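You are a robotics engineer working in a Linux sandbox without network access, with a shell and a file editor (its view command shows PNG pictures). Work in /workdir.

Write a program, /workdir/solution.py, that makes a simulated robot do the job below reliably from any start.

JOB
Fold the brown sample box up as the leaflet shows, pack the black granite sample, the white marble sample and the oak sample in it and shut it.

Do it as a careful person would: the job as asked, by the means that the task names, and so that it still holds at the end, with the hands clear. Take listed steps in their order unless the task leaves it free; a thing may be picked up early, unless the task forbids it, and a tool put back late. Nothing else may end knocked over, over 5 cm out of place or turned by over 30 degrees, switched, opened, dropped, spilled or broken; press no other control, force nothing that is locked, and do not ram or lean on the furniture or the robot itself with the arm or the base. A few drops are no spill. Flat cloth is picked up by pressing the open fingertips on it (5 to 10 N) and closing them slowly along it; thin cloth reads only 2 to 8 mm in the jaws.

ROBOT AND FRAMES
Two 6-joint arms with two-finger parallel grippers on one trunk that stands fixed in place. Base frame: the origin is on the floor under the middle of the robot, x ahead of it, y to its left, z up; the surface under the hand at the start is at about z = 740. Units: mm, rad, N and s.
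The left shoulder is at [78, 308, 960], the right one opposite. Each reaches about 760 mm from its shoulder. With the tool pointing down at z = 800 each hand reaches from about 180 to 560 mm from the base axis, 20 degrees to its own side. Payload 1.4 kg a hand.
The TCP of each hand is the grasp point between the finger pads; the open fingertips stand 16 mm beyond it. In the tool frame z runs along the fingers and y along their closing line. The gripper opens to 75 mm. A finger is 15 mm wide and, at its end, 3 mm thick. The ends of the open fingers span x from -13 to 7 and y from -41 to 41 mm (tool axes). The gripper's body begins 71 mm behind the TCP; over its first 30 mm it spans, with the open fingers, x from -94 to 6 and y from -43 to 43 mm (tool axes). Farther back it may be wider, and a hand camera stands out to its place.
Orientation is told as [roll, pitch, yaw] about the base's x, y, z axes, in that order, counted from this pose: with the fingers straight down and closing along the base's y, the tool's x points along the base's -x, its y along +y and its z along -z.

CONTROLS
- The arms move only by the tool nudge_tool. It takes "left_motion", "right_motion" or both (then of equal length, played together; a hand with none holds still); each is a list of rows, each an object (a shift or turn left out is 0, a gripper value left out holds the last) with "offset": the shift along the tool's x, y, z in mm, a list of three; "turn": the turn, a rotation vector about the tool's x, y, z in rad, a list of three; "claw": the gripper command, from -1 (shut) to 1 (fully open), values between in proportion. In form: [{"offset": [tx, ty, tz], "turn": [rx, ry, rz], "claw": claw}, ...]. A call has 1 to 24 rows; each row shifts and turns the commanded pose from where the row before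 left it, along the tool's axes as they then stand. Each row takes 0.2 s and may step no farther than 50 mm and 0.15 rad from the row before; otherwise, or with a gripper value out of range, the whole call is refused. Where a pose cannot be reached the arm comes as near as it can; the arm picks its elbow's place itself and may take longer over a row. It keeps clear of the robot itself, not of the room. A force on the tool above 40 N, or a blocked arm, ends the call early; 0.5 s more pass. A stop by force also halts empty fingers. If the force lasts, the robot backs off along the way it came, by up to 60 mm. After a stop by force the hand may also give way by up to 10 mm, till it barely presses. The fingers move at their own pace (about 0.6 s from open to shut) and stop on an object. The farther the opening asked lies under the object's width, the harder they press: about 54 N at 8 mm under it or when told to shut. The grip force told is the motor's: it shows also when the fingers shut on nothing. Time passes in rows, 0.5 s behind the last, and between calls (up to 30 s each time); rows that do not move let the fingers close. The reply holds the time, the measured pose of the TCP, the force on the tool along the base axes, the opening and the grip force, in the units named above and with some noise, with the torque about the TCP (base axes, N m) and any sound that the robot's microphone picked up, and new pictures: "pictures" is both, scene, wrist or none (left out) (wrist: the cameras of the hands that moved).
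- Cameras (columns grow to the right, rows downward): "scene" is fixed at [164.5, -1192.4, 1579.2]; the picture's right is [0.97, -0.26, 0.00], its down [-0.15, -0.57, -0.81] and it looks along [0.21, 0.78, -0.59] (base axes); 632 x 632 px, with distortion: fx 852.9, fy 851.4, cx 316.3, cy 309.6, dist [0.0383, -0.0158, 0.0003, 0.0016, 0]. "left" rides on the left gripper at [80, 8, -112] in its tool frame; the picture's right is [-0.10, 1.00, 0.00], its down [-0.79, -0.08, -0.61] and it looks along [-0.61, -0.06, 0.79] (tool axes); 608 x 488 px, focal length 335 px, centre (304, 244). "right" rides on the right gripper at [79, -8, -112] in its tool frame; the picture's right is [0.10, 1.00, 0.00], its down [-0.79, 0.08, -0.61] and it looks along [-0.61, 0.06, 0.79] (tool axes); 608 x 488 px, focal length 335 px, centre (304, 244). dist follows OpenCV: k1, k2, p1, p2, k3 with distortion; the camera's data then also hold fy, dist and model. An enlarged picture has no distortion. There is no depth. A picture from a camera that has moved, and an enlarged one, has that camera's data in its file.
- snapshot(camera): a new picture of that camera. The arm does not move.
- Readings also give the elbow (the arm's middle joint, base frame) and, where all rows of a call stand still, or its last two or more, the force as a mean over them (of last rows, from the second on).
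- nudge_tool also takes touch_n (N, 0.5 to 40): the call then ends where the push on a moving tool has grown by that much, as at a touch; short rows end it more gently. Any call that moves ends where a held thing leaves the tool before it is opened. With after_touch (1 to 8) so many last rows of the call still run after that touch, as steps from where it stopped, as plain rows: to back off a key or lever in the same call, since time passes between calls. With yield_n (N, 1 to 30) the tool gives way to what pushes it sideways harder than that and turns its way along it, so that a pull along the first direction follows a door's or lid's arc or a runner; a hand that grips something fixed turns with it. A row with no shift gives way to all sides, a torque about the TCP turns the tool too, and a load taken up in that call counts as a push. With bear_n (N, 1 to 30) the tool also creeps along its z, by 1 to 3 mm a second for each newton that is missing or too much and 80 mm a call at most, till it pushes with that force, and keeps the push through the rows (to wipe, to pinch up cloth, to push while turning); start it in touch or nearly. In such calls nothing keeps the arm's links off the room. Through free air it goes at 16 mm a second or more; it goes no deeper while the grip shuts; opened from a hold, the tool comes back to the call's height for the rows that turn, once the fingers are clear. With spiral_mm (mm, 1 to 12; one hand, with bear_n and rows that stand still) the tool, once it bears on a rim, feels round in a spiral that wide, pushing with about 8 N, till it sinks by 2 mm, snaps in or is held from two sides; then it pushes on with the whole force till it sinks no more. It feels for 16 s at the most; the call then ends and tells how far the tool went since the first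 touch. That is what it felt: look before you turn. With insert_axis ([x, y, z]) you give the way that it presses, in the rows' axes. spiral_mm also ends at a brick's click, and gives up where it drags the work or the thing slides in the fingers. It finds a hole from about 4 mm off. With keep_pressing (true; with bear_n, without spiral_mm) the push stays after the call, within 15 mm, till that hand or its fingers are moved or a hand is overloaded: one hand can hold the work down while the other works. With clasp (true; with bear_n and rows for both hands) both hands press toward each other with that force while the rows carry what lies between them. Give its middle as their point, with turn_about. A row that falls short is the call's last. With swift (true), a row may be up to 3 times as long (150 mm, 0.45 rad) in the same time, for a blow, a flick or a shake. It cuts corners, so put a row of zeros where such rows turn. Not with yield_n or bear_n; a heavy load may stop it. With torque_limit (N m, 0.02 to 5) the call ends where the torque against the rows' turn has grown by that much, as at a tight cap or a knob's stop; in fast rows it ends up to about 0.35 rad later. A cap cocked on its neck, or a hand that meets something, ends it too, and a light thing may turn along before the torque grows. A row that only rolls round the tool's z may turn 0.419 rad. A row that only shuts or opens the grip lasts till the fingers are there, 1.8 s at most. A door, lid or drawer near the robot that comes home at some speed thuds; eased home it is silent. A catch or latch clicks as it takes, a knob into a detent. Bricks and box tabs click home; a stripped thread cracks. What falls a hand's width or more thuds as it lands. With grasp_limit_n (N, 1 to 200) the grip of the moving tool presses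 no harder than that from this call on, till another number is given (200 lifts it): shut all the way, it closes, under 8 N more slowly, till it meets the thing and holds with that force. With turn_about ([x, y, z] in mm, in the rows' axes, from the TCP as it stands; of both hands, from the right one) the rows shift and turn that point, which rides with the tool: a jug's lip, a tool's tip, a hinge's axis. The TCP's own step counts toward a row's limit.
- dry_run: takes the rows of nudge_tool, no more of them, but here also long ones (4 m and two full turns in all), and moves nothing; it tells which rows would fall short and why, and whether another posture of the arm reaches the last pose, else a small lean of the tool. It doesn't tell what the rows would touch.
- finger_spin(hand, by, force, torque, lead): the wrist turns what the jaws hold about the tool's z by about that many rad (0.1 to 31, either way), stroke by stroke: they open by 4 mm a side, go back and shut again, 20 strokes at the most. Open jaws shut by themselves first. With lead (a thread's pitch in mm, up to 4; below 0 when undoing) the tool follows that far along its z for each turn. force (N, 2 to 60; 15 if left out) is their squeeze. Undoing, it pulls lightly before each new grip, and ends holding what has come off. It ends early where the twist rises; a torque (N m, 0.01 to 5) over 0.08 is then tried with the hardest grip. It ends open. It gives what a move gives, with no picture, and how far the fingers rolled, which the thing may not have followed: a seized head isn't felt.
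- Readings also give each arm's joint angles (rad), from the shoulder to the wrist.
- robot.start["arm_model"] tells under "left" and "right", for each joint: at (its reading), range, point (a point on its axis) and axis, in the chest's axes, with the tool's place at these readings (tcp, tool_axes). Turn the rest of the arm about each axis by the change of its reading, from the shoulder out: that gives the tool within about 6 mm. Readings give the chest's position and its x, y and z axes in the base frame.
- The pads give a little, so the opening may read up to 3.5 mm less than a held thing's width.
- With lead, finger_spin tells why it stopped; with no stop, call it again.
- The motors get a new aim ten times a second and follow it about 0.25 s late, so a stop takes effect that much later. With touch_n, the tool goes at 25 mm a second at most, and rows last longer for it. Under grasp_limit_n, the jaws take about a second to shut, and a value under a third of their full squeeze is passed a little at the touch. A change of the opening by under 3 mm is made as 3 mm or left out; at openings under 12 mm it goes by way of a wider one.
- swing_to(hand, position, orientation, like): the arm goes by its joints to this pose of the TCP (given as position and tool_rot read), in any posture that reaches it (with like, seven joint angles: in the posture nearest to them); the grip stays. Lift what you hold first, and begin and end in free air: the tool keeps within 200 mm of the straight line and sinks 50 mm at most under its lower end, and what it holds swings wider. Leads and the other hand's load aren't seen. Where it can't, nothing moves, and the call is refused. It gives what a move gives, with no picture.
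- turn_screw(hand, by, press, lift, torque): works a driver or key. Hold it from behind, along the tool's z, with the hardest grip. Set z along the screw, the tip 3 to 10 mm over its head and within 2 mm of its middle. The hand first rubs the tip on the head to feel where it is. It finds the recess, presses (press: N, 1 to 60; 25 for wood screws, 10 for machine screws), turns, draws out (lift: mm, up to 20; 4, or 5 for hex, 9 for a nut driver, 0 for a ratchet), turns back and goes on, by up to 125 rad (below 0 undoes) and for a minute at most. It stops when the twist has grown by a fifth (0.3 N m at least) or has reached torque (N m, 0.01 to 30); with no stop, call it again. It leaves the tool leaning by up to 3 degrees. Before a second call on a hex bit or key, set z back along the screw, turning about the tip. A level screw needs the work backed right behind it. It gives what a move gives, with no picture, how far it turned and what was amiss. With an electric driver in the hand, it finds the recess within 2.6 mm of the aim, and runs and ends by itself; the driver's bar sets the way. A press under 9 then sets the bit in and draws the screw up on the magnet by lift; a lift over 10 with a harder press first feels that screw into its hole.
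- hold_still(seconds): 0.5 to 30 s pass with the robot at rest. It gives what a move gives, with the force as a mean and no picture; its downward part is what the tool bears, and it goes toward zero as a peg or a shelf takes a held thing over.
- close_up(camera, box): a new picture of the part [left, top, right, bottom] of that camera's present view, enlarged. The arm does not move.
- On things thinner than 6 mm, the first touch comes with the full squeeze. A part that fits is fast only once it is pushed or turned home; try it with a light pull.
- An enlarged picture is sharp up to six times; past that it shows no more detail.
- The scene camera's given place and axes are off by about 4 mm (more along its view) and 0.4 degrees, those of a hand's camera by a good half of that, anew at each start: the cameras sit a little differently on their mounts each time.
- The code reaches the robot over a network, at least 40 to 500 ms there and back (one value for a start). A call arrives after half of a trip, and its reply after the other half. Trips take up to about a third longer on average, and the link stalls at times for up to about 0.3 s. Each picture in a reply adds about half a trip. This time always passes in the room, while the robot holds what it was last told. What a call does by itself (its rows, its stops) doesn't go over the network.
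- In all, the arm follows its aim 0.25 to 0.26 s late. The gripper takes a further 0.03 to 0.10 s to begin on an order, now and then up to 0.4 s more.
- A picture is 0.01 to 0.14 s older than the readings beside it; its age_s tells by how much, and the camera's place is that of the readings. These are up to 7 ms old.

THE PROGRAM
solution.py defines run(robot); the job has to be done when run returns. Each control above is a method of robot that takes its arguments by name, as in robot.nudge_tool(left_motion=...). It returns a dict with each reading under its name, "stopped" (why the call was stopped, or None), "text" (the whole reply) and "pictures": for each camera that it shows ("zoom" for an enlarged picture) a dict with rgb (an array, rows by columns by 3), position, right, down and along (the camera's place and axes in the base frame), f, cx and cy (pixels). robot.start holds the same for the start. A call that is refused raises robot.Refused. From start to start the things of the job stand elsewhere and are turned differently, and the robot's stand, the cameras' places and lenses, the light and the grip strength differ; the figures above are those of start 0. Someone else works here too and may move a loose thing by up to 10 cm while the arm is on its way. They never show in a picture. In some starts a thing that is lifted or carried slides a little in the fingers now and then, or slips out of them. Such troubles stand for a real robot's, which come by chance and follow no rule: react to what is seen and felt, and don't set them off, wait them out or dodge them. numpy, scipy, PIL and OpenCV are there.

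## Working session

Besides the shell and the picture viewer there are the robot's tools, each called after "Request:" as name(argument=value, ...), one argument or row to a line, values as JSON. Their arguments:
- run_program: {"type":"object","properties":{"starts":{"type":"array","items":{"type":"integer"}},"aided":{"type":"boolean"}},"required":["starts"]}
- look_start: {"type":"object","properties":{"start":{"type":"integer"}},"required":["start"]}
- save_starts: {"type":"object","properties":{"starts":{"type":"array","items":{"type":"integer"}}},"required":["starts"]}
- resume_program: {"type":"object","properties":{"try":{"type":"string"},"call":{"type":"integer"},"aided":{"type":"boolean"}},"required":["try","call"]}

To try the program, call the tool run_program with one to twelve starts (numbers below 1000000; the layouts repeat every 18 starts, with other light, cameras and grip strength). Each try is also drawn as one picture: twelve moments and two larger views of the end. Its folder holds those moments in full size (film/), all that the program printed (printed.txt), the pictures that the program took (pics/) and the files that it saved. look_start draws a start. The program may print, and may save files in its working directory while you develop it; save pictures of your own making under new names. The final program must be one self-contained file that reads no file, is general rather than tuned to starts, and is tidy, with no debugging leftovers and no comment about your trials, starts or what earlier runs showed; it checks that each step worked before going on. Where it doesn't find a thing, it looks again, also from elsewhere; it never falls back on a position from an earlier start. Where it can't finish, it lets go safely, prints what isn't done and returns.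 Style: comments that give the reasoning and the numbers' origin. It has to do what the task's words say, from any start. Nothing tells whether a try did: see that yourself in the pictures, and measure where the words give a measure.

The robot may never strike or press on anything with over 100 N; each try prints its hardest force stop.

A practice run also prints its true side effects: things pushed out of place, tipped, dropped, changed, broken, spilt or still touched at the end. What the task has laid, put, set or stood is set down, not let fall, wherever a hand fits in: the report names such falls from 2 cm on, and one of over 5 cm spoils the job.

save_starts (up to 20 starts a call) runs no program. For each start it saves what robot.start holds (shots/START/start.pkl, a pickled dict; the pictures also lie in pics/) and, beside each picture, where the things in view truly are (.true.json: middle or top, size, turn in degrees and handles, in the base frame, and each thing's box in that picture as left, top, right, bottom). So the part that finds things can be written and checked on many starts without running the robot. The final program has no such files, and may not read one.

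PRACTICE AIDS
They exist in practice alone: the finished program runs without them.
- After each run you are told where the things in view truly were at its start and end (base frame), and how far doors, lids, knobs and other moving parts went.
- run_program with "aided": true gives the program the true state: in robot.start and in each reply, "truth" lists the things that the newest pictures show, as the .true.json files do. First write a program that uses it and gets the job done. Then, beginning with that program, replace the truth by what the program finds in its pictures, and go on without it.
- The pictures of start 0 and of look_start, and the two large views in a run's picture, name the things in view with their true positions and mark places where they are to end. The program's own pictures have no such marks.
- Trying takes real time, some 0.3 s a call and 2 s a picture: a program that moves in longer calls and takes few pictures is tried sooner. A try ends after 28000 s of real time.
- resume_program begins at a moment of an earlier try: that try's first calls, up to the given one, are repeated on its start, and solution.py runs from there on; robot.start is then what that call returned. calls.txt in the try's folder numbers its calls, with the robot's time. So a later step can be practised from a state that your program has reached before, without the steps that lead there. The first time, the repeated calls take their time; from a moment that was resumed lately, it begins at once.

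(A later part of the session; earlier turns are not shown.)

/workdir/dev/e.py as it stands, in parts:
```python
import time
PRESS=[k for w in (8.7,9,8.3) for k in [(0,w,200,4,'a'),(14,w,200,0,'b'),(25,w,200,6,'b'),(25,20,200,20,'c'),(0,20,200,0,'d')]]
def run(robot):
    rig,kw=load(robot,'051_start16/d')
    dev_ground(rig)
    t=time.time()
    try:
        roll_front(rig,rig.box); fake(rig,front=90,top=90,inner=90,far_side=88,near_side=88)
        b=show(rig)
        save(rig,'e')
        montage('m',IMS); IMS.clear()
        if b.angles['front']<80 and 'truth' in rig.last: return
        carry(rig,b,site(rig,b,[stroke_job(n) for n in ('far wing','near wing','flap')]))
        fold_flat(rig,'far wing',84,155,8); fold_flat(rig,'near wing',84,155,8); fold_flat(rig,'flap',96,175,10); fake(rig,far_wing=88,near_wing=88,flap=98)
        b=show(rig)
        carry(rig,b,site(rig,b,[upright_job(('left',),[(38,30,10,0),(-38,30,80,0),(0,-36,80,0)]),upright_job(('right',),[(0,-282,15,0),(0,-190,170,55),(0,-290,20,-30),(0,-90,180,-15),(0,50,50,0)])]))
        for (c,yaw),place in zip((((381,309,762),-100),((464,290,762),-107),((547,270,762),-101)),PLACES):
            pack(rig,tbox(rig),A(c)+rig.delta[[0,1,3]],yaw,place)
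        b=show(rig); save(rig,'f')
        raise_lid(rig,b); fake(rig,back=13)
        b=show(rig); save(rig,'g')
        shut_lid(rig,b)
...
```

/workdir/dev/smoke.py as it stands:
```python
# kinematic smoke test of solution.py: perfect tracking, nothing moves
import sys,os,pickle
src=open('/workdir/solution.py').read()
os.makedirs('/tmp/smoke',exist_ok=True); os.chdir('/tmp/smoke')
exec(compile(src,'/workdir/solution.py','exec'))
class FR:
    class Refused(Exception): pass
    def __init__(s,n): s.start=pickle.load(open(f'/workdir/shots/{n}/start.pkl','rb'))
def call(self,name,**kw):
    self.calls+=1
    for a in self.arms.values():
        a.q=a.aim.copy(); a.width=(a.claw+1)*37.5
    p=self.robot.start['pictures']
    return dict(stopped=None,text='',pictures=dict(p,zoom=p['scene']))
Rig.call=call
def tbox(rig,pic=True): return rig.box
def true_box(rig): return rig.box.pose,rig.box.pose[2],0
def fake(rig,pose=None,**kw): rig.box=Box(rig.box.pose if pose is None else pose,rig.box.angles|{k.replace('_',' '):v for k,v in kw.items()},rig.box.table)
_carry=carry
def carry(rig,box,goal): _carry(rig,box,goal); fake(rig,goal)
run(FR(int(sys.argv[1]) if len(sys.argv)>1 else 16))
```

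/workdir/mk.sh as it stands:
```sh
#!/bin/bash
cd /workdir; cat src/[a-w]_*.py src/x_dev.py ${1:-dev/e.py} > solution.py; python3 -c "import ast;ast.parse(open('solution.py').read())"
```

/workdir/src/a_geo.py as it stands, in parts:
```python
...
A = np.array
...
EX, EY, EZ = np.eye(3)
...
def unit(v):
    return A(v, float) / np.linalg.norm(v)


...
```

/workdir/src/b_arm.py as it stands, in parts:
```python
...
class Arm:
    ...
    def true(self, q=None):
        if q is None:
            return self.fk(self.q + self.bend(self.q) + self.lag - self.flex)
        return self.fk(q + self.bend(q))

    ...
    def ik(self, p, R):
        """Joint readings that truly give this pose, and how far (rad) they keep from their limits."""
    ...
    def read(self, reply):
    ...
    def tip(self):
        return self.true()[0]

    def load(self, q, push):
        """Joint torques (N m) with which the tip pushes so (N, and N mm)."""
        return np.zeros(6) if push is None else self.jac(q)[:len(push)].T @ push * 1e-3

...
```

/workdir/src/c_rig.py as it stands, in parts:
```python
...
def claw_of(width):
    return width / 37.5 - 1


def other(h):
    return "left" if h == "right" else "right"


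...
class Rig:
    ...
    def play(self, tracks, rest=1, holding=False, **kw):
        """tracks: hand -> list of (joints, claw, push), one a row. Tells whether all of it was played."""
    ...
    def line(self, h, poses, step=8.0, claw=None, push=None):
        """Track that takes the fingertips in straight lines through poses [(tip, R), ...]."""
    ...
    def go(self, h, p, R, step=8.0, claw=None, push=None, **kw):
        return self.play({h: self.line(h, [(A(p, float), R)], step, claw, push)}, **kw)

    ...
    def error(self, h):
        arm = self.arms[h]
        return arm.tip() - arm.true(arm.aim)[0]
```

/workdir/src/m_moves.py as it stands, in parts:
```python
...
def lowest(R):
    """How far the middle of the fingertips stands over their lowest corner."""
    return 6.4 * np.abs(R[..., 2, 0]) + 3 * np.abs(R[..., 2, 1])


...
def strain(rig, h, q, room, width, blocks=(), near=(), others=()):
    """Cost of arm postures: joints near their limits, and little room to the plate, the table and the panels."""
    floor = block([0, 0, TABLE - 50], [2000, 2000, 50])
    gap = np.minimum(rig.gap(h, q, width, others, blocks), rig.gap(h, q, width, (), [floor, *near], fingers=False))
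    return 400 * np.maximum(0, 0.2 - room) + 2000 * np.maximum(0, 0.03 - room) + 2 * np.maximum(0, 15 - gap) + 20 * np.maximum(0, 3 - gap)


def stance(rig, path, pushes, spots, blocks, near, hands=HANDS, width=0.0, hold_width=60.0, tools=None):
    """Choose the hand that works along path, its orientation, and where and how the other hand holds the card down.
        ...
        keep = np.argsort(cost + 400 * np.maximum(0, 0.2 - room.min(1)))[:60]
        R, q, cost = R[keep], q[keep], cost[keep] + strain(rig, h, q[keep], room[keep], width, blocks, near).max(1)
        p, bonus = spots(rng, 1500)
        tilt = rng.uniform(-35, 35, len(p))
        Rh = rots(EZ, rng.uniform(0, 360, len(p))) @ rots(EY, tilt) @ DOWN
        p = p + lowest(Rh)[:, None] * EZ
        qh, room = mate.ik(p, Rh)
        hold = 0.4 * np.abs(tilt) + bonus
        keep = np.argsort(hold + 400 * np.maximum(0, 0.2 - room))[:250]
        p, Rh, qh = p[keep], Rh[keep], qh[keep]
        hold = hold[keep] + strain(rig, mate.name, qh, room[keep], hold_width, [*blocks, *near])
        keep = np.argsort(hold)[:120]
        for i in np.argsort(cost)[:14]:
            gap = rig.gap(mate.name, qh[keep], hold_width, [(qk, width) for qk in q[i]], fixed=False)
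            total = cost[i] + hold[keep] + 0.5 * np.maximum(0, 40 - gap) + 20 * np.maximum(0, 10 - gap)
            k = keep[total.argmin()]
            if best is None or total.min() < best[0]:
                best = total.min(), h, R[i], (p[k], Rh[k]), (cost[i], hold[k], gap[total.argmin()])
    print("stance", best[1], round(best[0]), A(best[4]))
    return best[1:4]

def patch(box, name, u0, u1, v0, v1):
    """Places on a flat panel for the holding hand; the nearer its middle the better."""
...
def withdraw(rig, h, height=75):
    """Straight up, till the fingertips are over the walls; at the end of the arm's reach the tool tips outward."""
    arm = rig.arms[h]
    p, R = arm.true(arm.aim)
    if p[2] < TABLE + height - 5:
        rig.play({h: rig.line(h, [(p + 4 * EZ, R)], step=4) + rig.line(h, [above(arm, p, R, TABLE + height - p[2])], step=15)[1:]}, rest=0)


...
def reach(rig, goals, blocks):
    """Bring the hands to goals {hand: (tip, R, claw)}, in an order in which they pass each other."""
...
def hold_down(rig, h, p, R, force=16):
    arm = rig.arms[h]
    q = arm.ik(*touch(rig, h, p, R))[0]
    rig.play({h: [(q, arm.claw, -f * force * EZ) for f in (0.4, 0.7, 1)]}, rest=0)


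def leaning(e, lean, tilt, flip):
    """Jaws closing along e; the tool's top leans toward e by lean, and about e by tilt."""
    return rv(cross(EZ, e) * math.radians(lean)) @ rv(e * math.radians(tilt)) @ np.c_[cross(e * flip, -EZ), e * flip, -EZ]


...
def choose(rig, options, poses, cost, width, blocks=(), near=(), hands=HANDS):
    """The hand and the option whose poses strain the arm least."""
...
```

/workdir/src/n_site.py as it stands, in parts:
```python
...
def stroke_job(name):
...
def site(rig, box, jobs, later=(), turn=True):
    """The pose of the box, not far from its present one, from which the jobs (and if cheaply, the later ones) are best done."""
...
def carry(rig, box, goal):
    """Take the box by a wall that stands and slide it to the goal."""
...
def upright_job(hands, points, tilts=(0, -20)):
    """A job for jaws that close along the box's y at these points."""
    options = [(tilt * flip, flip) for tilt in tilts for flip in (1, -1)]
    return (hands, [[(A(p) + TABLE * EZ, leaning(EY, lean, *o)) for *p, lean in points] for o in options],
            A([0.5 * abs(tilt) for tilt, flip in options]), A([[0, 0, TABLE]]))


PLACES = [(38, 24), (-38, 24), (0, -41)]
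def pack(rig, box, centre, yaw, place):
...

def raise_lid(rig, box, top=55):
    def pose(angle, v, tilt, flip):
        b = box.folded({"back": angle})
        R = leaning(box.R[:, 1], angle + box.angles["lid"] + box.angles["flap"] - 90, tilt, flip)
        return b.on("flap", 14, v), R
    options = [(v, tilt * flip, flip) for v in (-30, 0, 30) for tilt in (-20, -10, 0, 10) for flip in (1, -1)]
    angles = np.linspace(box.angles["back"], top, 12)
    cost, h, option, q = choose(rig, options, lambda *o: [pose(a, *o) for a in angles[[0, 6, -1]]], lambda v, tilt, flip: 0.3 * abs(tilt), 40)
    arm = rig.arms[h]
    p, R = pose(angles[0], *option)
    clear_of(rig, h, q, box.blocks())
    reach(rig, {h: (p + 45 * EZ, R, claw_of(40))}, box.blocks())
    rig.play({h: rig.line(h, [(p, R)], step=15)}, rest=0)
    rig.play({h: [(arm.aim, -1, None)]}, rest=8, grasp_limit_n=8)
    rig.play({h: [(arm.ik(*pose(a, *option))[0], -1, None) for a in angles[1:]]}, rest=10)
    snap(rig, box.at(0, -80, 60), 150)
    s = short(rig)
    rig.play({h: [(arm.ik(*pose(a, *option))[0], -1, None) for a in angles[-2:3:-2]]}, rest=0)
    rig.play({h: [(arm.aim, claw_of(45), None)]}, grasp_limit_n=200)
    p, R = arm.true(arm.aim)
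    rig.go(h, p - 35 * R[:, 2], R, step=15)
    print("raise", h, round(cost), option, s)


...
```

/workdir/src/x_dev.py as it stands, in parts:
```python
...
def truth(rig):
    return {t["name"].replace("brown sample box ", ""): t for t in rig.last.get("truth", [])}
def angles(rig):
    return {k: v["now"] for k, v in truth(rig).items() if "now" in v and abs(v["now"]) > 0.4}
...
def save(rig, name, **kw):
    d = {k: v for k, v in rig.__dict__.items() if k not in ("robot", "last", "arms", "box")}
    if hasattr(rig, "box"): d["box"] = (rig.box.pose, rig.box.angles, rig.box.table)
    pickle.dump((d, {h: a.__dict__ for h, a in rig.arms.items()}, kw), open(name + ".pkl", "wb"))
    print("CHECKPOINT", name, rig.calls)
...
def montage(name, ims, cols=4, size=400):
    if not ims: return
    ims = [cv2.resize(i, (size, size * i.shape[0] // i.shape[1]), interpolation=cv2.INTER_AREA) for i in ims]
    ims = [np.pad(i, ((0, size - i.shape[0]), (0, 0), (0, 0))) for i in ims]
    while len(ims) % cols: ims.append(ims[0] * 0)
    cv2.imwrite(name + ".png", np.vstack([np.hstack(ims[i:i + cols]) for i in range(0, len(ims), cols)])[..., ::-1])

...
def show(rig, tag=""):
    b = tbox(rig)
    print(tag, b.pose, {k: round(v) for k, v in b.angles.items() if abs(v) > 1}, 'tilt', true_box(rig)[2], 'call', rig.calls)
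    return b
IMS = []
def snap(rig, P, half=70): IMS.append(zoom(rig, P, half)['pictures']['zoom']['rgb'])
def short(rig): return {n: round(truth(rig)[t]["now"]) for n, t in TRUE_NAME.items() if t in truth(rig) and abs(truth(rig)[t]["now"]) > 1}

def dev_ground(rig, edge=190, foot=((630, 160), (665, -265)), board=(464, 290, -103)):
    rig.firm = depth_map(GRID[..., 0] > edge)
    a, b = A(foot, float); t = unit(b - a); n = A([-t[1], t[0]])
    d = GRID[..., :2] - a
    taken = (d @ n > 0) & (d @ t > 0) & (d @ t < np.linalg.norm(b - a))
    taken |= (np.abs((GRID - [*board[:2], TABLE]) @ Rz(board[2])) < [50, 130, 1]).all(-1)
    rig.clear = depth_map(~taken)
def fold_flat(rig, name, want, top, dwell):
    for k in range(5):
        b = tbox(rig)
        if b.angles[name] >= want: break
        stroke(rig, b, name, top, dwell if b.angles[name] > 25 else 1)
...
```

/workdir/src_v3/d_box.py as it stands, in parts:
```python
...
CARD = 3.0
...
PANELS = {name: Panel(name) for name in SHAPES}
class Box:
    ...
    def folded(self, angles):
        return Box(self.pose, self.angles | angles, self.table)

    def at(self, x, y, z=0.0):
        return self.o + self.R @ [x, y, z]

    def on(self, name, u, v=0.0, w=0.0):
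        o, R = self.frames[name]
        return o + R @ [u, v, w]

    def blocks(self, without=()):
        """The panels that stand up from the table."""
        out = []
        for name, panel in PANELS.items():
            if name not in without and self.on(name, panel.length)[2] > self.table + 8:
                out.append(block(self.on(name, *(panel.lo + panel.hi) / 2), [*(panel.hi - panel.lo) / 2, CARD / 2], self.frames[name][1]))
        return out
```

View /workdir/runs/060_start16/n.png

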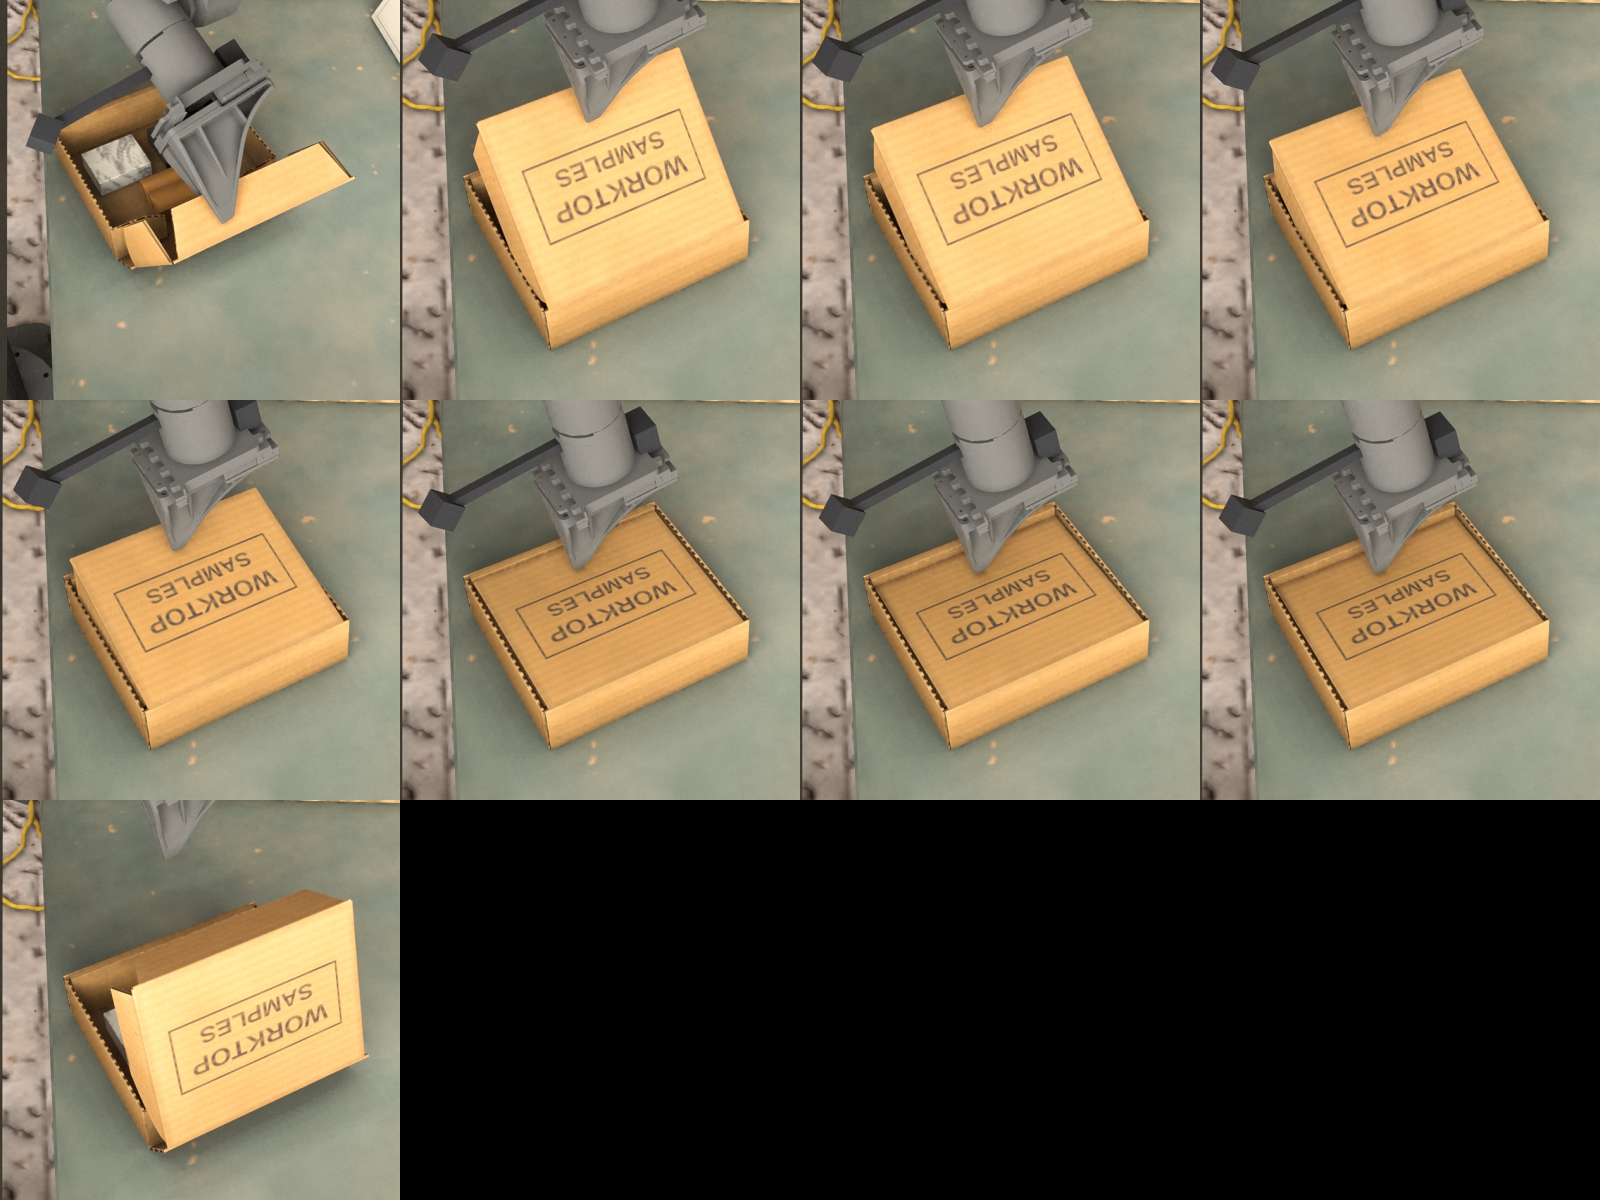

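```bash
cd /workdir; cp -r src src_v4
python3 - <<'E'
s=open('src/n_site.py').read()
a=s.index("def raise_lid(")
s=s[:a]+'''def behind_lid(b, lean, tilt, flip, back=22):
    """Shut fingers on the lid's outer face, or hooked under its edge while it overhangs more than they lean."""
    Y = b.R[:, 1]
    R = leaning(-Y, np.interp(b.angles["back"] + b.angles["lid"], [50, 110], [38, lean]), tilt, flip)
    corner = b.on("lid", PANELS["lid"].length, 0, -CARD / 2)
    hooked = corner + min(22, (corner[2] - b.table - 6) / -R[2, 2]) * R[:, 2] + 6 * unit(-Y + (Y @ R[:, 2]) * R[:, 2])
    flat = b.on("lid", PANELS["lid"].length - back, 0, -CARD / 2 - 2)
    return (flat if back > 22 or (hooked - flat) @ b.frames["lid"][1][:, 2] > 0 else hooked), R


def raise_lid(rig, box):
    Y = box.R[:, 1]
    grips = [box.folded({"back": back, "flap": flap}) for back, flap in ((0, 62), (0, 95), (25, 70), (55, 50))]
    ups = [box.folded({"back": a, "lid": np.interp(a, [10, 90], [0, 20])}) for a in np.linspace(8, 90, 14)]

    def grip(b, tilt, flip):
        return b.on("flap", 14), leaning(Y, b.angles["back"] + b.angles["lid"] + b.angles["flap"] - 90, tilt, flip)
    options = [(tilt, flip) for tilt in (-20, -10, 0, 10, 20) for flip in (1, -1)]
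    table = [[grip(b, tilt, flip) for b in grips] + [behind_lid(b, 20, -tilt, -flip) for b in ups[::13]] for tilt, flip in options]
    ps, Rs = A([[p for p, R in row] for row in table]), A([[R for p, R in row] for row in table])
    h, R, (ph, Rh) = stance(rig, ps, None, patch(box, "base", 0, 40, -30, 30), [], box.blocks(["flap"]), width=40,
                            tools=(Rs, A([0.5 * abs(t) for t, f in options])))
    tilt, flip = options[np.abs(Rs - R).sum((1, 2, 3)).argmin()]
    arm = rig.arms[h]
    p, R = grip(grips[0], tilt, flip)
    wide = p - 22 * Y + 4 * EZ
    reach(rig, {other(h): (ph + 60 * EZ, Rh, claw_of(60)), h: (wide + 50 * EZ, R, claw_of(50))}, box.blocks())
    hold_down(rig, other(h), ph, Rh, 10)
    rig.play({h: rig.line(h, [(wide, R)], step=15)}, rest=0)
    rig.play({h: rig.line(h, [(p, R)], step=3, claw=-1)}, rest=4, grasp_limit_n=10)
    rig.play({h: rig.line(h, [grip(grips[1], tilt, flip)], step=15)}, rest=8)
    snap(rig, box.at(0, -150, 60), 150); print(short(rig), arm.width)
    rig.play({h: rig.line(h, [grip(b, tilt, flip) for b in grips[2:]], step=15)}, rest=8)
    snap(rig, box.at(0, -150, 60), 150); print(short(rig), arm.width)
    rig.play({h: rig.line(h, [grip(box.folded({"back": 20, "flap": 50}), tilt, flip)], step=25)}, rest=0)
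    rig.play({h: [(arm.aim, claw_of(45), None)]}, grasp_limit_n=200)
    p, R = arm.true(arm.aim)
    p1, R1 = behind_lid(ups[0], 20, -tilt, -flip)
    rig.play({h: rig.line(h, [(p - 40 * R[:, 2], R)], step=20) + rig.line(h, [(p1 - 70 * Y + 50 * EZ, R1), (p1 - 40 * Y, R1)], step=25, claw=-1)
              + [(arm.ik(*behind_lid(b, 20, -tilt, -flip))[0], -1, None) for b in ups]}, rest=15)
    snap(rig, box.at(0, -150, 60), 150); print(short(rig))
    rig.play({h: [(arm.ik(*behind_lid(b, 20, -tilt, -flip))[0], -1, None) for b in ups[-2:3:-2]]}, rest=0)
    p, R = arm.true(arm.aim)
    rig.go(h, p - 45 * Y + 10 * EZ, R, step=25, rest=0)
    withdraw(rig, other(h))


def shut_lid(rig, box):
    Y, lid = box.R[:, 1], max(box.angles["lid"], 15)
    states = ([box.folded({"back": a, "lid": b}) for a, b in np.linspace((box.angles["back"] - 8, box.angles["lid"]), (92, lid), 8)]
              + [box.folded({"back": 92 - 2 * (a > 50), "lid": a}) for a in np.linspace(lid, 69, 12)[1:]])

    def front(y, z, tilt, flip):
        R = leaning(Y, 17, tilt, flip)
        return box.at(0, y + 3, z + lowest(R)), R
    options = [(tilt, flip) for tilt in (-20, -10, 0, 10, 20) for flip in (1, -1)]
    cost, h, option, q = choose(rig, options, lambda *o: [behind_lid(b, 20, *o) for b in states[::6]] + [behind_lid(states[-1], 20, *o, 105)],
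                                lambda tilt, flip: 0.3 * abs(tilt), 0, hands=["right"])
    cost2, g, option2, q2 = choose(rig, options, lambda *o: [front(y, z, *o) for y, z in ((125, 100), (68, 50))], lambda tilt, flip: 0.3 * abs(tilt), 0, hands=["left"])
    arm, mate = rig.arms[h], rig.arms[g]
    p, R = behind_lid(states[0], 20, *option)
    reach(rig, {g: (*front(130, 85, *option2), -1), h: (p - 40 * Y + 20 * EZ, R, -1)}, box.blocks())
    print("shut", round(cost), option, round(cost2), option2)

    def tell(tag):
        snap(rig, box.at(0, 0, 50), 110)
        T = truth(rig)
        print(tag, [T.get(k, {}).get('now') for k in ('back wall', 'lid', 'lid flap')], (arm.tip() - box.o) @ box.R, (mate.tip() - box.o) @ box.R, (true_box(rig) or [0])[0])
    rig.play({h: rig.line(h, [(p, R)], step=15) + [(arm.ik(*behind_lid(b, 20, *option))[0], -1, None) for b in states]}, rest=0)
    rig.play({h: rig.line(h, [behind_lid(states[-1], 20, *option, 105)], step=10), g: rig.line(g, [front(108, 57, *option2)], step=10)})
    tell('held')
    q = arm.ik(*arm.true())[0]
    rig.play({g: [(mate.ik(*front(y, 57, *option2))[0], -1, -Y * np.interp(y, [76, 95], [1.5, 0])) for y in np.linspace(105, 76, 10)],
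              h: [(q, -1, t * (1.2 * Y - 3 * EZ)) for t in np.linspace(0, 1, 10) ** 2]})
    tell('in')
    for depth in (69, 66, 63):
        q, f = arm.ik(*behind_lid(box.folded({"back": 90, "lid": 82}), 20, *option, 105))[0], 1.5
        for k in range(5):
            rig.play({g: [(mate.ik(*front(depth, 56, *option2))[0], -1, -f * Y)], h: [(q, -1, 2 * Y - 7 * EZ)]}, rest=2)
            tell(round(f, 1))
            e = rig.error(g) @ Y
            if e < 1.5:
                break
            f += 0.2 * e
        rig.play({g: [(mate.ik(*front(depth, 49, *option2))[0], -1, -f * Y - EZ)], h: [(q, -1, 2 * Y - 9 * EZ)]}, rest=2)
        tell('down')
        rig.play({g: [(mate.ik(*front(y, z, *option2))[0], -1, -t * f * Y) for y, z, t in ((72, 54, 0.6), (76, 58, 0.2), (88, 60, 0))]}, rest=3)
        tell('off')
        if arm.tip()[2] < box.table + 60:
            break
    rig.go(g, *front(130, 85, *option2), step=20)
    p, R = behind_lid(box.folded({"back": 90, "lid": 90}), 20, *option)
    rig.play({h: rig.line(h, [(arm.tip() + 15 * EZ, R), (p + 30 * EZ, R), (p - 2 * EZ, R)], step=12)}, rest=0)
    rig.play({h: [(arm.aim, -1, Y - 3 * EZ)]}, rest=10)
    tell('press')
    withdraw(rig, h, 170)
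    tell('free')
    rig.call("hold_still", seconds=10)
    tell('later')
'''
open('src/n_site.py','w').write(s)
open('dev/e.py','w').write('''import time
def run(robot):
    rig,kw=load(robot,'060_start16/e')
    dev_ground(rig)
    t=time.time()
    try:
        b=rig.box
        carry(rig,b,site(rig,b,[stroke_job(n) for n in ('far wing','near wing','flap')]))
        fold_flat(rig,'far wing',84,158,8); fold_flat(rig,'near wing',84,158,8); fake(rig,far_wing=88,near_wing=88)
        b=tbox(rig)
        carry(rig,b,site(rig,b,[upright_job(('left',),[(38,30,10,0),(-38,30,80,0),(0,-36,80,0)]),upright_job(('right',),[(0,-282,15,0),(0,-190,170,20),(0,-320,20,-38),(0,-60,180,-20),(0,50,50,-20)])]))
        raise_lid(rig,tbox(rig)); fake(rig,back=48,lid=5,flap=50)
        b=show(rig)
        for (c,yaw),place in zip((((381,309,762),-100),((464,290,762),-107),((547,270,762),-101)),PLACES):
            pack(rig,tbox(rig),A(c)+rig.delta[[0,1,3]],yaw,place)
        b=show(rig); save(rig,'f')
        shut_lid(rig,b)
    finally:
        montage('n',IMS)
        print(time.time()-t,time.process_time(),rig.delta)
''')
E
./mk.sh; python3 dev/smoke.py | cut -c1-200
```

```text
site [392.4 -13.7  12.2] [392.4 -13.7  -2.8] 9 [0, 0, 0]
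carry left 0 ('near side', -30, 0, 1) 0.0 [ 0.  0. 15.]
far wing r 0 (0, 0, 1, -44) w62 g0 u-14 l-4 a[]|w0 g0 u13 l-4 a[]| 0.1 [0. 0. 0.]
far wing r 0 (0, 0, 1, -44) w62 g0 u-14 l-4 a[]|w0 g0 u13 l-4 a[]| 0.1 [0. 0. 0.]
far wing r 0 (0, 0, 1, -44) w62 g0 u-14 l-4 a[]|w0 g0 u13 l-4 a[]| 0.1 [0. 0. 0.]
far wing r 0 (0, 0, 1, -44) w62 g0 u-14 l-4 a[]|w0 g0 u13 l-4 a[]| 0.1 [0. 0. 0.]
far wing r 0 (0, 0, 1, -44) w62 g0 u-14 l-4 a[]|w0 g0 u13 l-4 a[]| 0.1 [0. 0. 0.]
near wing r 4 (0, -5, -1, -44) w62 g0 u-14 l-4 a[]|w0 g0 u11 l-4 a[]| 0.1 [0. 0. 0.]
near wing r 4 (0, -5, -1, -44) w62 g0 u-14 l-4 a[]|w0 g0 u11 l-4 a[]| 0.1 [0. 0. 0.]
near wing r 4 (0, -5, -1, -44) w62 g0 u-14 l-4 a[]|w0 g0 u11 l-4 a[]| 0.1 [0. 0. 0.]
near wing r 4 (0, -5, -1, -44) w62 g0 u-14 l-4 a[]|w0 g0 u11 l-4 a[]| 0.1 [0. 0. 0.]
near wing r 4 (0, -5, -1, -44) w62 g0 u-14 l-4 a[]|w0 g0 u11 l-4 a[]| 0.1 [0. 0. 0.]
site [392.4 -13.7  -2.8] [352.4 -43.7  -2.8] 10 [0, 0]
carry left 0 ('near side', -30, 0, 1) 0.0 [40. 30.  0.]
stance right 253 [10.   2.5 -1. ]
{} 0.0
{} 0.0
{}
 [352.4 -43.7  -2.8] {'front': 89, 'top': 88, 'inner': 92, 'back': 48, 'lid': 5, 'flap': 50, 'far side': 89, 'far front ear': 90, 'far back ear': 85, 'far wing': 88, 'near side': 89, 'near front ear':
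pack left 0 (0, 0, 1, 0) 0.0
pack left 0 (0, 0, 1, 0) 0.0
pack left 5 (0, -10, 1, 0) 0.0
 [352.4 -43.7  -2.8] {'front': 89, 'top': 88, 'inner': 92, 'back': 48, 'lid': 5, 'flap': 50, 'far side': 89, 'far front ear': 90, 'far back ear': 85, 'far wing': 88, 'near side': 89, 'near front ear':
CHECKPOINT f 363
shut 0 (0, -1) 0 (0, 1)
held [None, None, None] [  0.5 -38.6  68.5] [ -0.5 110.2  57.6] [352.4 -43.7  -2.8]
in [None, None, None] [  1.1 -39.6  68.2] [-0.7 78.3 57.5] [352.4 -43.7  -2.8]
1.5 [None, None, None] [  0.8 -34.9  58.7] [-0.8 71.3 56.5] [352.4 -43.7  -2.8]
down [None, None, None] [  0.9 -34.8  58.9] [-0.7 71.3 49.6] [352.4 -43.7  -2.8]
off [None, None, None] [  0.9 -34.8  58.9] [-0.6 90.2 60.6] [352.4 -43.7  -2.8]
press [None, None, None] [ 0.9 48.9 49.7] [ -0.5 132.1  85.6] [352.4 -43.7  -2.8]
free [None, None, None] [  0.9  48.9 170.4] [ -0.5 132.1  85.6] [352.4 -43.7  -2.8]
later [None, None, None] [  0.9  48.9 170.4] [ -0.5 132.1  85.6] [352.4 -43.7  -2.8]
3.6925034523010254 4.280237395 [ 2.4  3.3  0.8 -1. ]
```

```bash
cd /workdir; python3 - <<'E'
s=open('src/m_moves.py').read()
s=s.replace('''        keep = np.argsort(hold + 400 * np.maximum(0, 0.2 - room))[:250]
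        p, Rh, qh = p[keep], Rh[keep], qh[keep]
        hold = hold[keep] + strain(rig, mate.name, qh, room[keep], hold_width, [*blocks, *near])
        keep = np.argsort(hold)[:120]
''','''        keep = np.argsort(np.maximum(0, 0.15 - room), kind="stable")[:300]
        p, Rh, qh = p[keep], Rh[keep], qh[keep]
        extra = strain(rig, mate.name, qh, room[keep], hold_width, [*blocks, *near])
        hold, keep = hold[keep] + extra, np.argsort(np.maximum(extra, 15), kind="stable")[:150]
''')
open('src/m_moves.py','w').write(s)
E
./mk.sh; python3 dev/smoke.py | grep -E "stance|site"
```

```text
site [392.4 -13.7  12.2] [392.4 -13.7  -2.8] 9 [0, 0, 0]
site [392.4 -13.7  -2.8] [352.4 -43.7  -2.8] 10 [0, 0]
stance right 28 [ 0.  16.1 15.8]
```

Request:
resume_program(
  try="060_start16",
  call=257,
  aided=true,
)

```text
start 16: the program ran to its end; ended at 857 s after 162 calls; force stops 0; side effects: none; picture: runs/061_start16/film.png
truly, at the start (base frame, mm): brown sample box middle [401.0, -45.0, 741.0], turned -164.0 degrees; black granite sample middle [381.0, 309.0, 762.0], turned -100.0 degrees; brown sample box inside top [402.0, -46.0, 743.0], turned -164.0 degrees; white marble sample middle [464.0, 290.0, 762.0], turned -107.0 degrees; oak sample middle [547.0, 270.0, 762.0], turned -101.0 degrees; sample board middle [464.0, 290.0, 746.0], turned -103.0 degrees; brown sample box right front ear middle [261.0, 27.0, 741.0], turned to -0.0 degrees (shut 90.0, open 0.0); brown sample box right side middle [291.0, -76.0, 741.0], turned to 0.0 degrees (shut 90.0, open 0.0); brown sample box inner wall middle [358.0, 108.0, 741.0], turned to 0.0 degrees (shut 90.0, open 0.0); brown sample box front wall middle [373.0, 57.0, 741.0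], turned to -0.0 degrees (shut 90.0, open 0.0); brown sample box wall top middle [365.0, 82.0, 741.0], turned to -0.0 degrees (shut 90.0, open 0.0); brown sample box left front ear middle [483.0, 90.0, 741.0], turned to -0.0 degrees (shut 90.0, open 0.0); brown sample box right back ear middle [319.0, -177.0, 741.0], turned to 0.0 degrees (shut 90.0, open 0.0); brown sample box back wall middle [430.0, -146.0, 741.0], turned to -0.0 degrees (shut 90.0, open 0.0); brown sample box left side middle [512.0, -13.0, 741.0], turned to 0.0 degrees (shut 90.0, open 0.0); brown sample box right lid wing middle [357.0, -274.0, 741.0], turned to 0.0 degrees (shut 90.0, open 0.0)
truly, at the end (base frame, mm): brown sample box middle [353.0, -15.0, 741.0], turned -172.0 degrees; black granite sample middle [387.0, 15.0, 753.0], turned 8.0 degrees; white marble sample middle [312.0, 8.0, 753.0], turned 8.0 degrees; oak sample middle [360.0, -55.0, 753.0], turned 8.0 degrees; brown sample box wall top middle [343.0, 62.0, 789.0], turned to 87.3 degrees (shut 90.0, open 0.0); brown sample box lid flap middle [344.0, 54.0, 789.0], turned to 91.7 degrees (shut 90.0, open 0.0); brown sample box front wall middle [342.0, 66.0, 765.0], turned to 89.4 degrees (shut 90.0, open 0.0); brown sample box inner wall middle [343.0, 59.0, 766.0], turned to 91.8 degrees (shut 90.0, open 0.0); brown sample box right front ear middle [281.0, 54.0, 765.0], turned to 89.6 degrees (shut 90.0, open 0.0); brown sample box lid middle [354.0, -23.0, 798.0], turned to 85.2 degrees (shut 90.0, open 0.0); brown sample box left lid wing middle [458.0, -6.0, 800.0], turned to -5.1 degrees (shut 90.0, open 0.0); brown sample box right lid wing middle [267.0, -30.0, 781.0], turned to 87.5 degrees (shut 90.0, open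 0.0); brown sample box left side middle [444.0, -3.0, 765.0], turned to 89.0 degrees (shut 90.0, open 0.0); brown sample box right side middle [262.0, -28.0, 765.0], turned to 89.2 degrees (shut 90.0, open 0.0); brown sample box back wall middle [365.0, -97.0, 765.0], turned to 87.4 degrees (shut 90.0, open 0.0); brown sample box right back ear middle [299.0, -102.0, 765.0], turned to 89.4 degrees (shut 90.0, open 0.0)
truly, parts that move: brown sample box right front ear turns from 90 (shut) to 0 (open) degrees: -0 at the start, -0 to 92.4 on the way, 89.6 at the end; brown sample box right side turns from 90 (shut) to 0 (open) degrees: 0 at the start, 0 to 89.2 on the way, 89.2 at the end; brown sample box inner wall turns from 90 (shut) to 0 (open) degrees: 0 at the start, 0 to 122.3 on the way, 91.8 at the end; brown sample box front wall turns from 90 (shut) to 0 (open) degrees: -0 at the start, -0.1 to 90.6 on the way, 89.4 at the end; brown sample box wall top turns from 90 (shut) to 0 (open) degrees: -0 at the start, -0 to 87.7 on the way, 87.3 at the end; brown sample box left front ear turns from 90 (shut) to 0 (open) degrees: -0 at the start, -0 to 92.4 on the way, 89.6 at the end; brown sample box right back ear turns from 90 (shut) to 0 (open) degrees: 0 at the start, 0 to 89.5 on the way, 89.4 at the end; brown sample box back wall turns from 90 (shut) to 0 (open) degrees: -0 at the start, -0.1 to 88.4 on the way, 87.4 at the end
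5 g14 u-4 l-3 a[2]|w35 g11 u2 l36 a[40]| 16.6 [-1.   0.  -0.3]
near wing r 20 (0, 0, 1, -34) w75 g0 u-22 l-1 a[17]|w58 g9 u-19 l-1 a[18]|w43 g5 u-16 l35 a[71]| 34.2 [ 0.  1. -0.]
near wing r 20 (0, 0, -1, -34) w74 g0 u-28 l-1 a[34]|w58 g4 u-25 l-0 a[39]|w20 g2 u-25 l33 a[129]|w14 g1 u-23 l33 a[142]| 84.1 [-2.  -2.  -0.5]
site [408.4 -11.7   1.4] [348.4 -11.7   8.9] 10 [0, 0]
carry left 0 ('near side', -30, 0, 1) 2.5 [ 6.  3. -0.]
stance right 35 [ 5.  16.4 12.7]
{'front': 89, 'top': 88, 'inner': 92, 'flap': 94, 'far side': 89, 'far front ear': 90, 'far wing': 7, 'near side': 89, 'near front ear': 90, 'near wing': 84} 2.5
{'front': 89, 'top': 88, 'inner': 92, 'lid': 13, 'flap': 49, 'far side': 89, 'far front ear': 90, 'far back ear': 85, 'near side': 89, 'near front ear': 90, 'near wing': 84} 2.5
{'front': 89, 'top': 88, 'inner': 92, 'lid': 16, 'flap': 50, 'far side': 89, 'far front ear': 90, 'far wing': 7, 'near side': 89, 'near front ear': 90, 'near wing': 84}
 [354.4  -8.7   8.8] {'front': 89, 'top': 88, 'inner': 92, 'lid': 4, 'flap': 50, 'far side': 89, 'far front ear': 90, 'far back ear': 85, 'far wing': 7, 'near side': 89, 'near front ear': 90, 'near back ear': 86, 'near wing': 84} tilt 0 call 366
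pack left 0 (0, 0, 1, 0) 49.5
pack left 0 (0, 0, 1, 0) 49.5
pack left 0 (0, 0, 1, 0) 49.0
 [354.4  -8.7   8.8] {'front': 89, 'top': 88, 'inner': 92, 'back': 40, 'lid': 4, 'flap': 50, 'far side': 89, 'far front ear': 90, 'far back ear': 85, 'far wing': 7, 'near side': 89, 'near front ear': 90, 'near back ear': 86, 'near wing': 84} tilt 0 call 394
CHECKPOINT f 394
shut 0 (0, -1) 0 (0, 1)
held [87.2, 66.8, 49.5] [  0.7 -32.7  75.4] [ -2.5 111.2  56.6] [352.0, -12.0, 741.0]
in [88.4, 63.6, 58.7] [  1.  -31.9  77. ] [ 0.6 86.5 54.2] [352.0, -12.0, 741.0]
1.5 [85.3, 75.8, 60.9] [  1.6 -32.6  68. ] [-1.3 87.9 46.7] [352.0, -12.0, 741.0]
4.7 [85.3, 75.9, 61.1] [  1.6 -32.6  68. ] [-1.  87.3 46.7] [352.0, -12.0, 741.0]
7.7 [85.9, 80.5, 112.4] [  1.9 -33.7  63.4] [ 0.2 59.2 55.9] [353.0, -15.0, 741.0]
down [86.1, 82.0, 111.0] [  1.9 -33.4  61.9] [ 0.2 59.  51.7] [353.0, -15.0, 741.0]
off [86.9, 88.3, 89.9] [  2.1 -31.8  55.5] [-2.8 88.1 63.9] [353.0, -15.0, 741.0]
press [None, 91.9, 87.6] [-0.9 49.7 52.7] [ -0.9 131.4  87.1] [353.0, -15.0, 741.0]
free [None, 85.2, 91.7] [  0.3  50.4 169.9] [ -0.9 131.4  87.1] [353.0, -15.0, 741.0]
later [None, 85.2, 91.7] [ -2.8  48.5 169.7] [ -0.9 131.4  87.2] [353.0, -15.0, 741.0]
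544.0124735832214 4.891186278 [ 2.4  3.3  0.8 -1. ]
```

```bash
cd /workdir; head -c 1800 runs/061_start16/printed.txt
```

```text
site [392.4 -13.7  12.2] [392.4 -13.7  -2.8] 9 [0, 0, 0]
carry left 0 ('near side', -30, 0, 1) 2.5 [1.  1.  0.8]
ANCHOR right [-7.5 -0.8 -1.4] [ 0.6 -0.4 -1.1]
far wing r 0 (0, 0, 1, -44) w62 g0 u-17 l-4 a[92]|w46 g8 u-7 l-2 a[92]|w5 g0 u-8 l43 a[92]| 0.1 [4.  0.  0.9]
far wing r 0 (0, 0, 1, -44) w61 g0 u-13 l-4 a[92]|w46 g11 u-6 l-3 a[92]|w6 g0 u-8 l43 a[92]| 0.2 [ 4.  -1.   1.3]
far wing r 0 (0, 0, 1, -44) w62 g0 u-18 l-5 a[92]|w48 g8 u-8 l-3 a[92]|w8 g0 u-10 l43 a[92]| 0.3 [4.  0.  1.1]
far wing r 0 (0, 0, 1, -44) w62 g0 u-19 l-5 a[92]|w42 g7 u-4 l-3 a[92, 2]|w7 g0 u-5 l43 a[92, 5]| 5.4 [6.  0.  2.2]
far wing r 0 (0, 0, 1, -44) w62 g0 u-14 l-4 a[92, 5]|w46 g7 u-5 l-3 a[92, 6]|w6 g0 u-6 l43 a[92, 7]| 7.3 [7.  0.  2.2]
near wing r 20 (0, 0, 1, -34) w61 g0 u-8 l-3 a[]|w46 g11 u-3 l-2 a[]|w6 g0 u-2 l32 a[1]| 1.3 [-4.   0.  -0.5]
near wing r 20 (0, 0, 1, -34) w62 g0 u-8 l-3 a[1]|w45 g14 u-4 l-3 a[2]|w35 g11 u2 l36 a[40]| 16.6 [-1.   0.  -0.3]
near wing r 20 (0, 0, 1, -34) w75 g0 u-22 l-1 a[17]|w58 g9 u-19 l-1 a[18]|w43 g5 u-16 l35 a[71]| 34.2 [ 0.  1. -0.]
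near wing r 20 (0, 0, -1, -34) w74 g0 u-28 l-1 a[34]|w58 g4 u-25 l-0 a[39]|w20 g2 u-25 l33 a[129]|w14 g1 u-23 l33 a[142]| 84.1 [-2.  -2.  -0.5]
site [408.4 -11.7   1.4] [348.4 -11.7   8.9] 10 [0, 0]
carry left 0 ('near side', -30, 0, 1) 2.5 [ 6.  3. -0.]
stance right 35 [ 5.  16.4 12.7]
{'front': 89, 'top': 88, 'inner': 92, 'flap': 94, 'far side': 89, 'far front ear': 90, 'far wing': 7, 'near side': 89, 'near front ear': 90, 'near wing': 84} 2.5
{'front': 89, 'top': 88, 'inner': 92, 'lid': 13, 'flap': 49, 'far side': 89, 'far front ear': 90, 'far back ear': 85, 'near side': 89, 'near front ear': 90, 'near wing': 84} 2.5
{'front': 89, 'top': 88, 'inner': 92, 'lid': 16, 'flap': 50, 'far side': 89, 'far front ear': 90, 'fa
```

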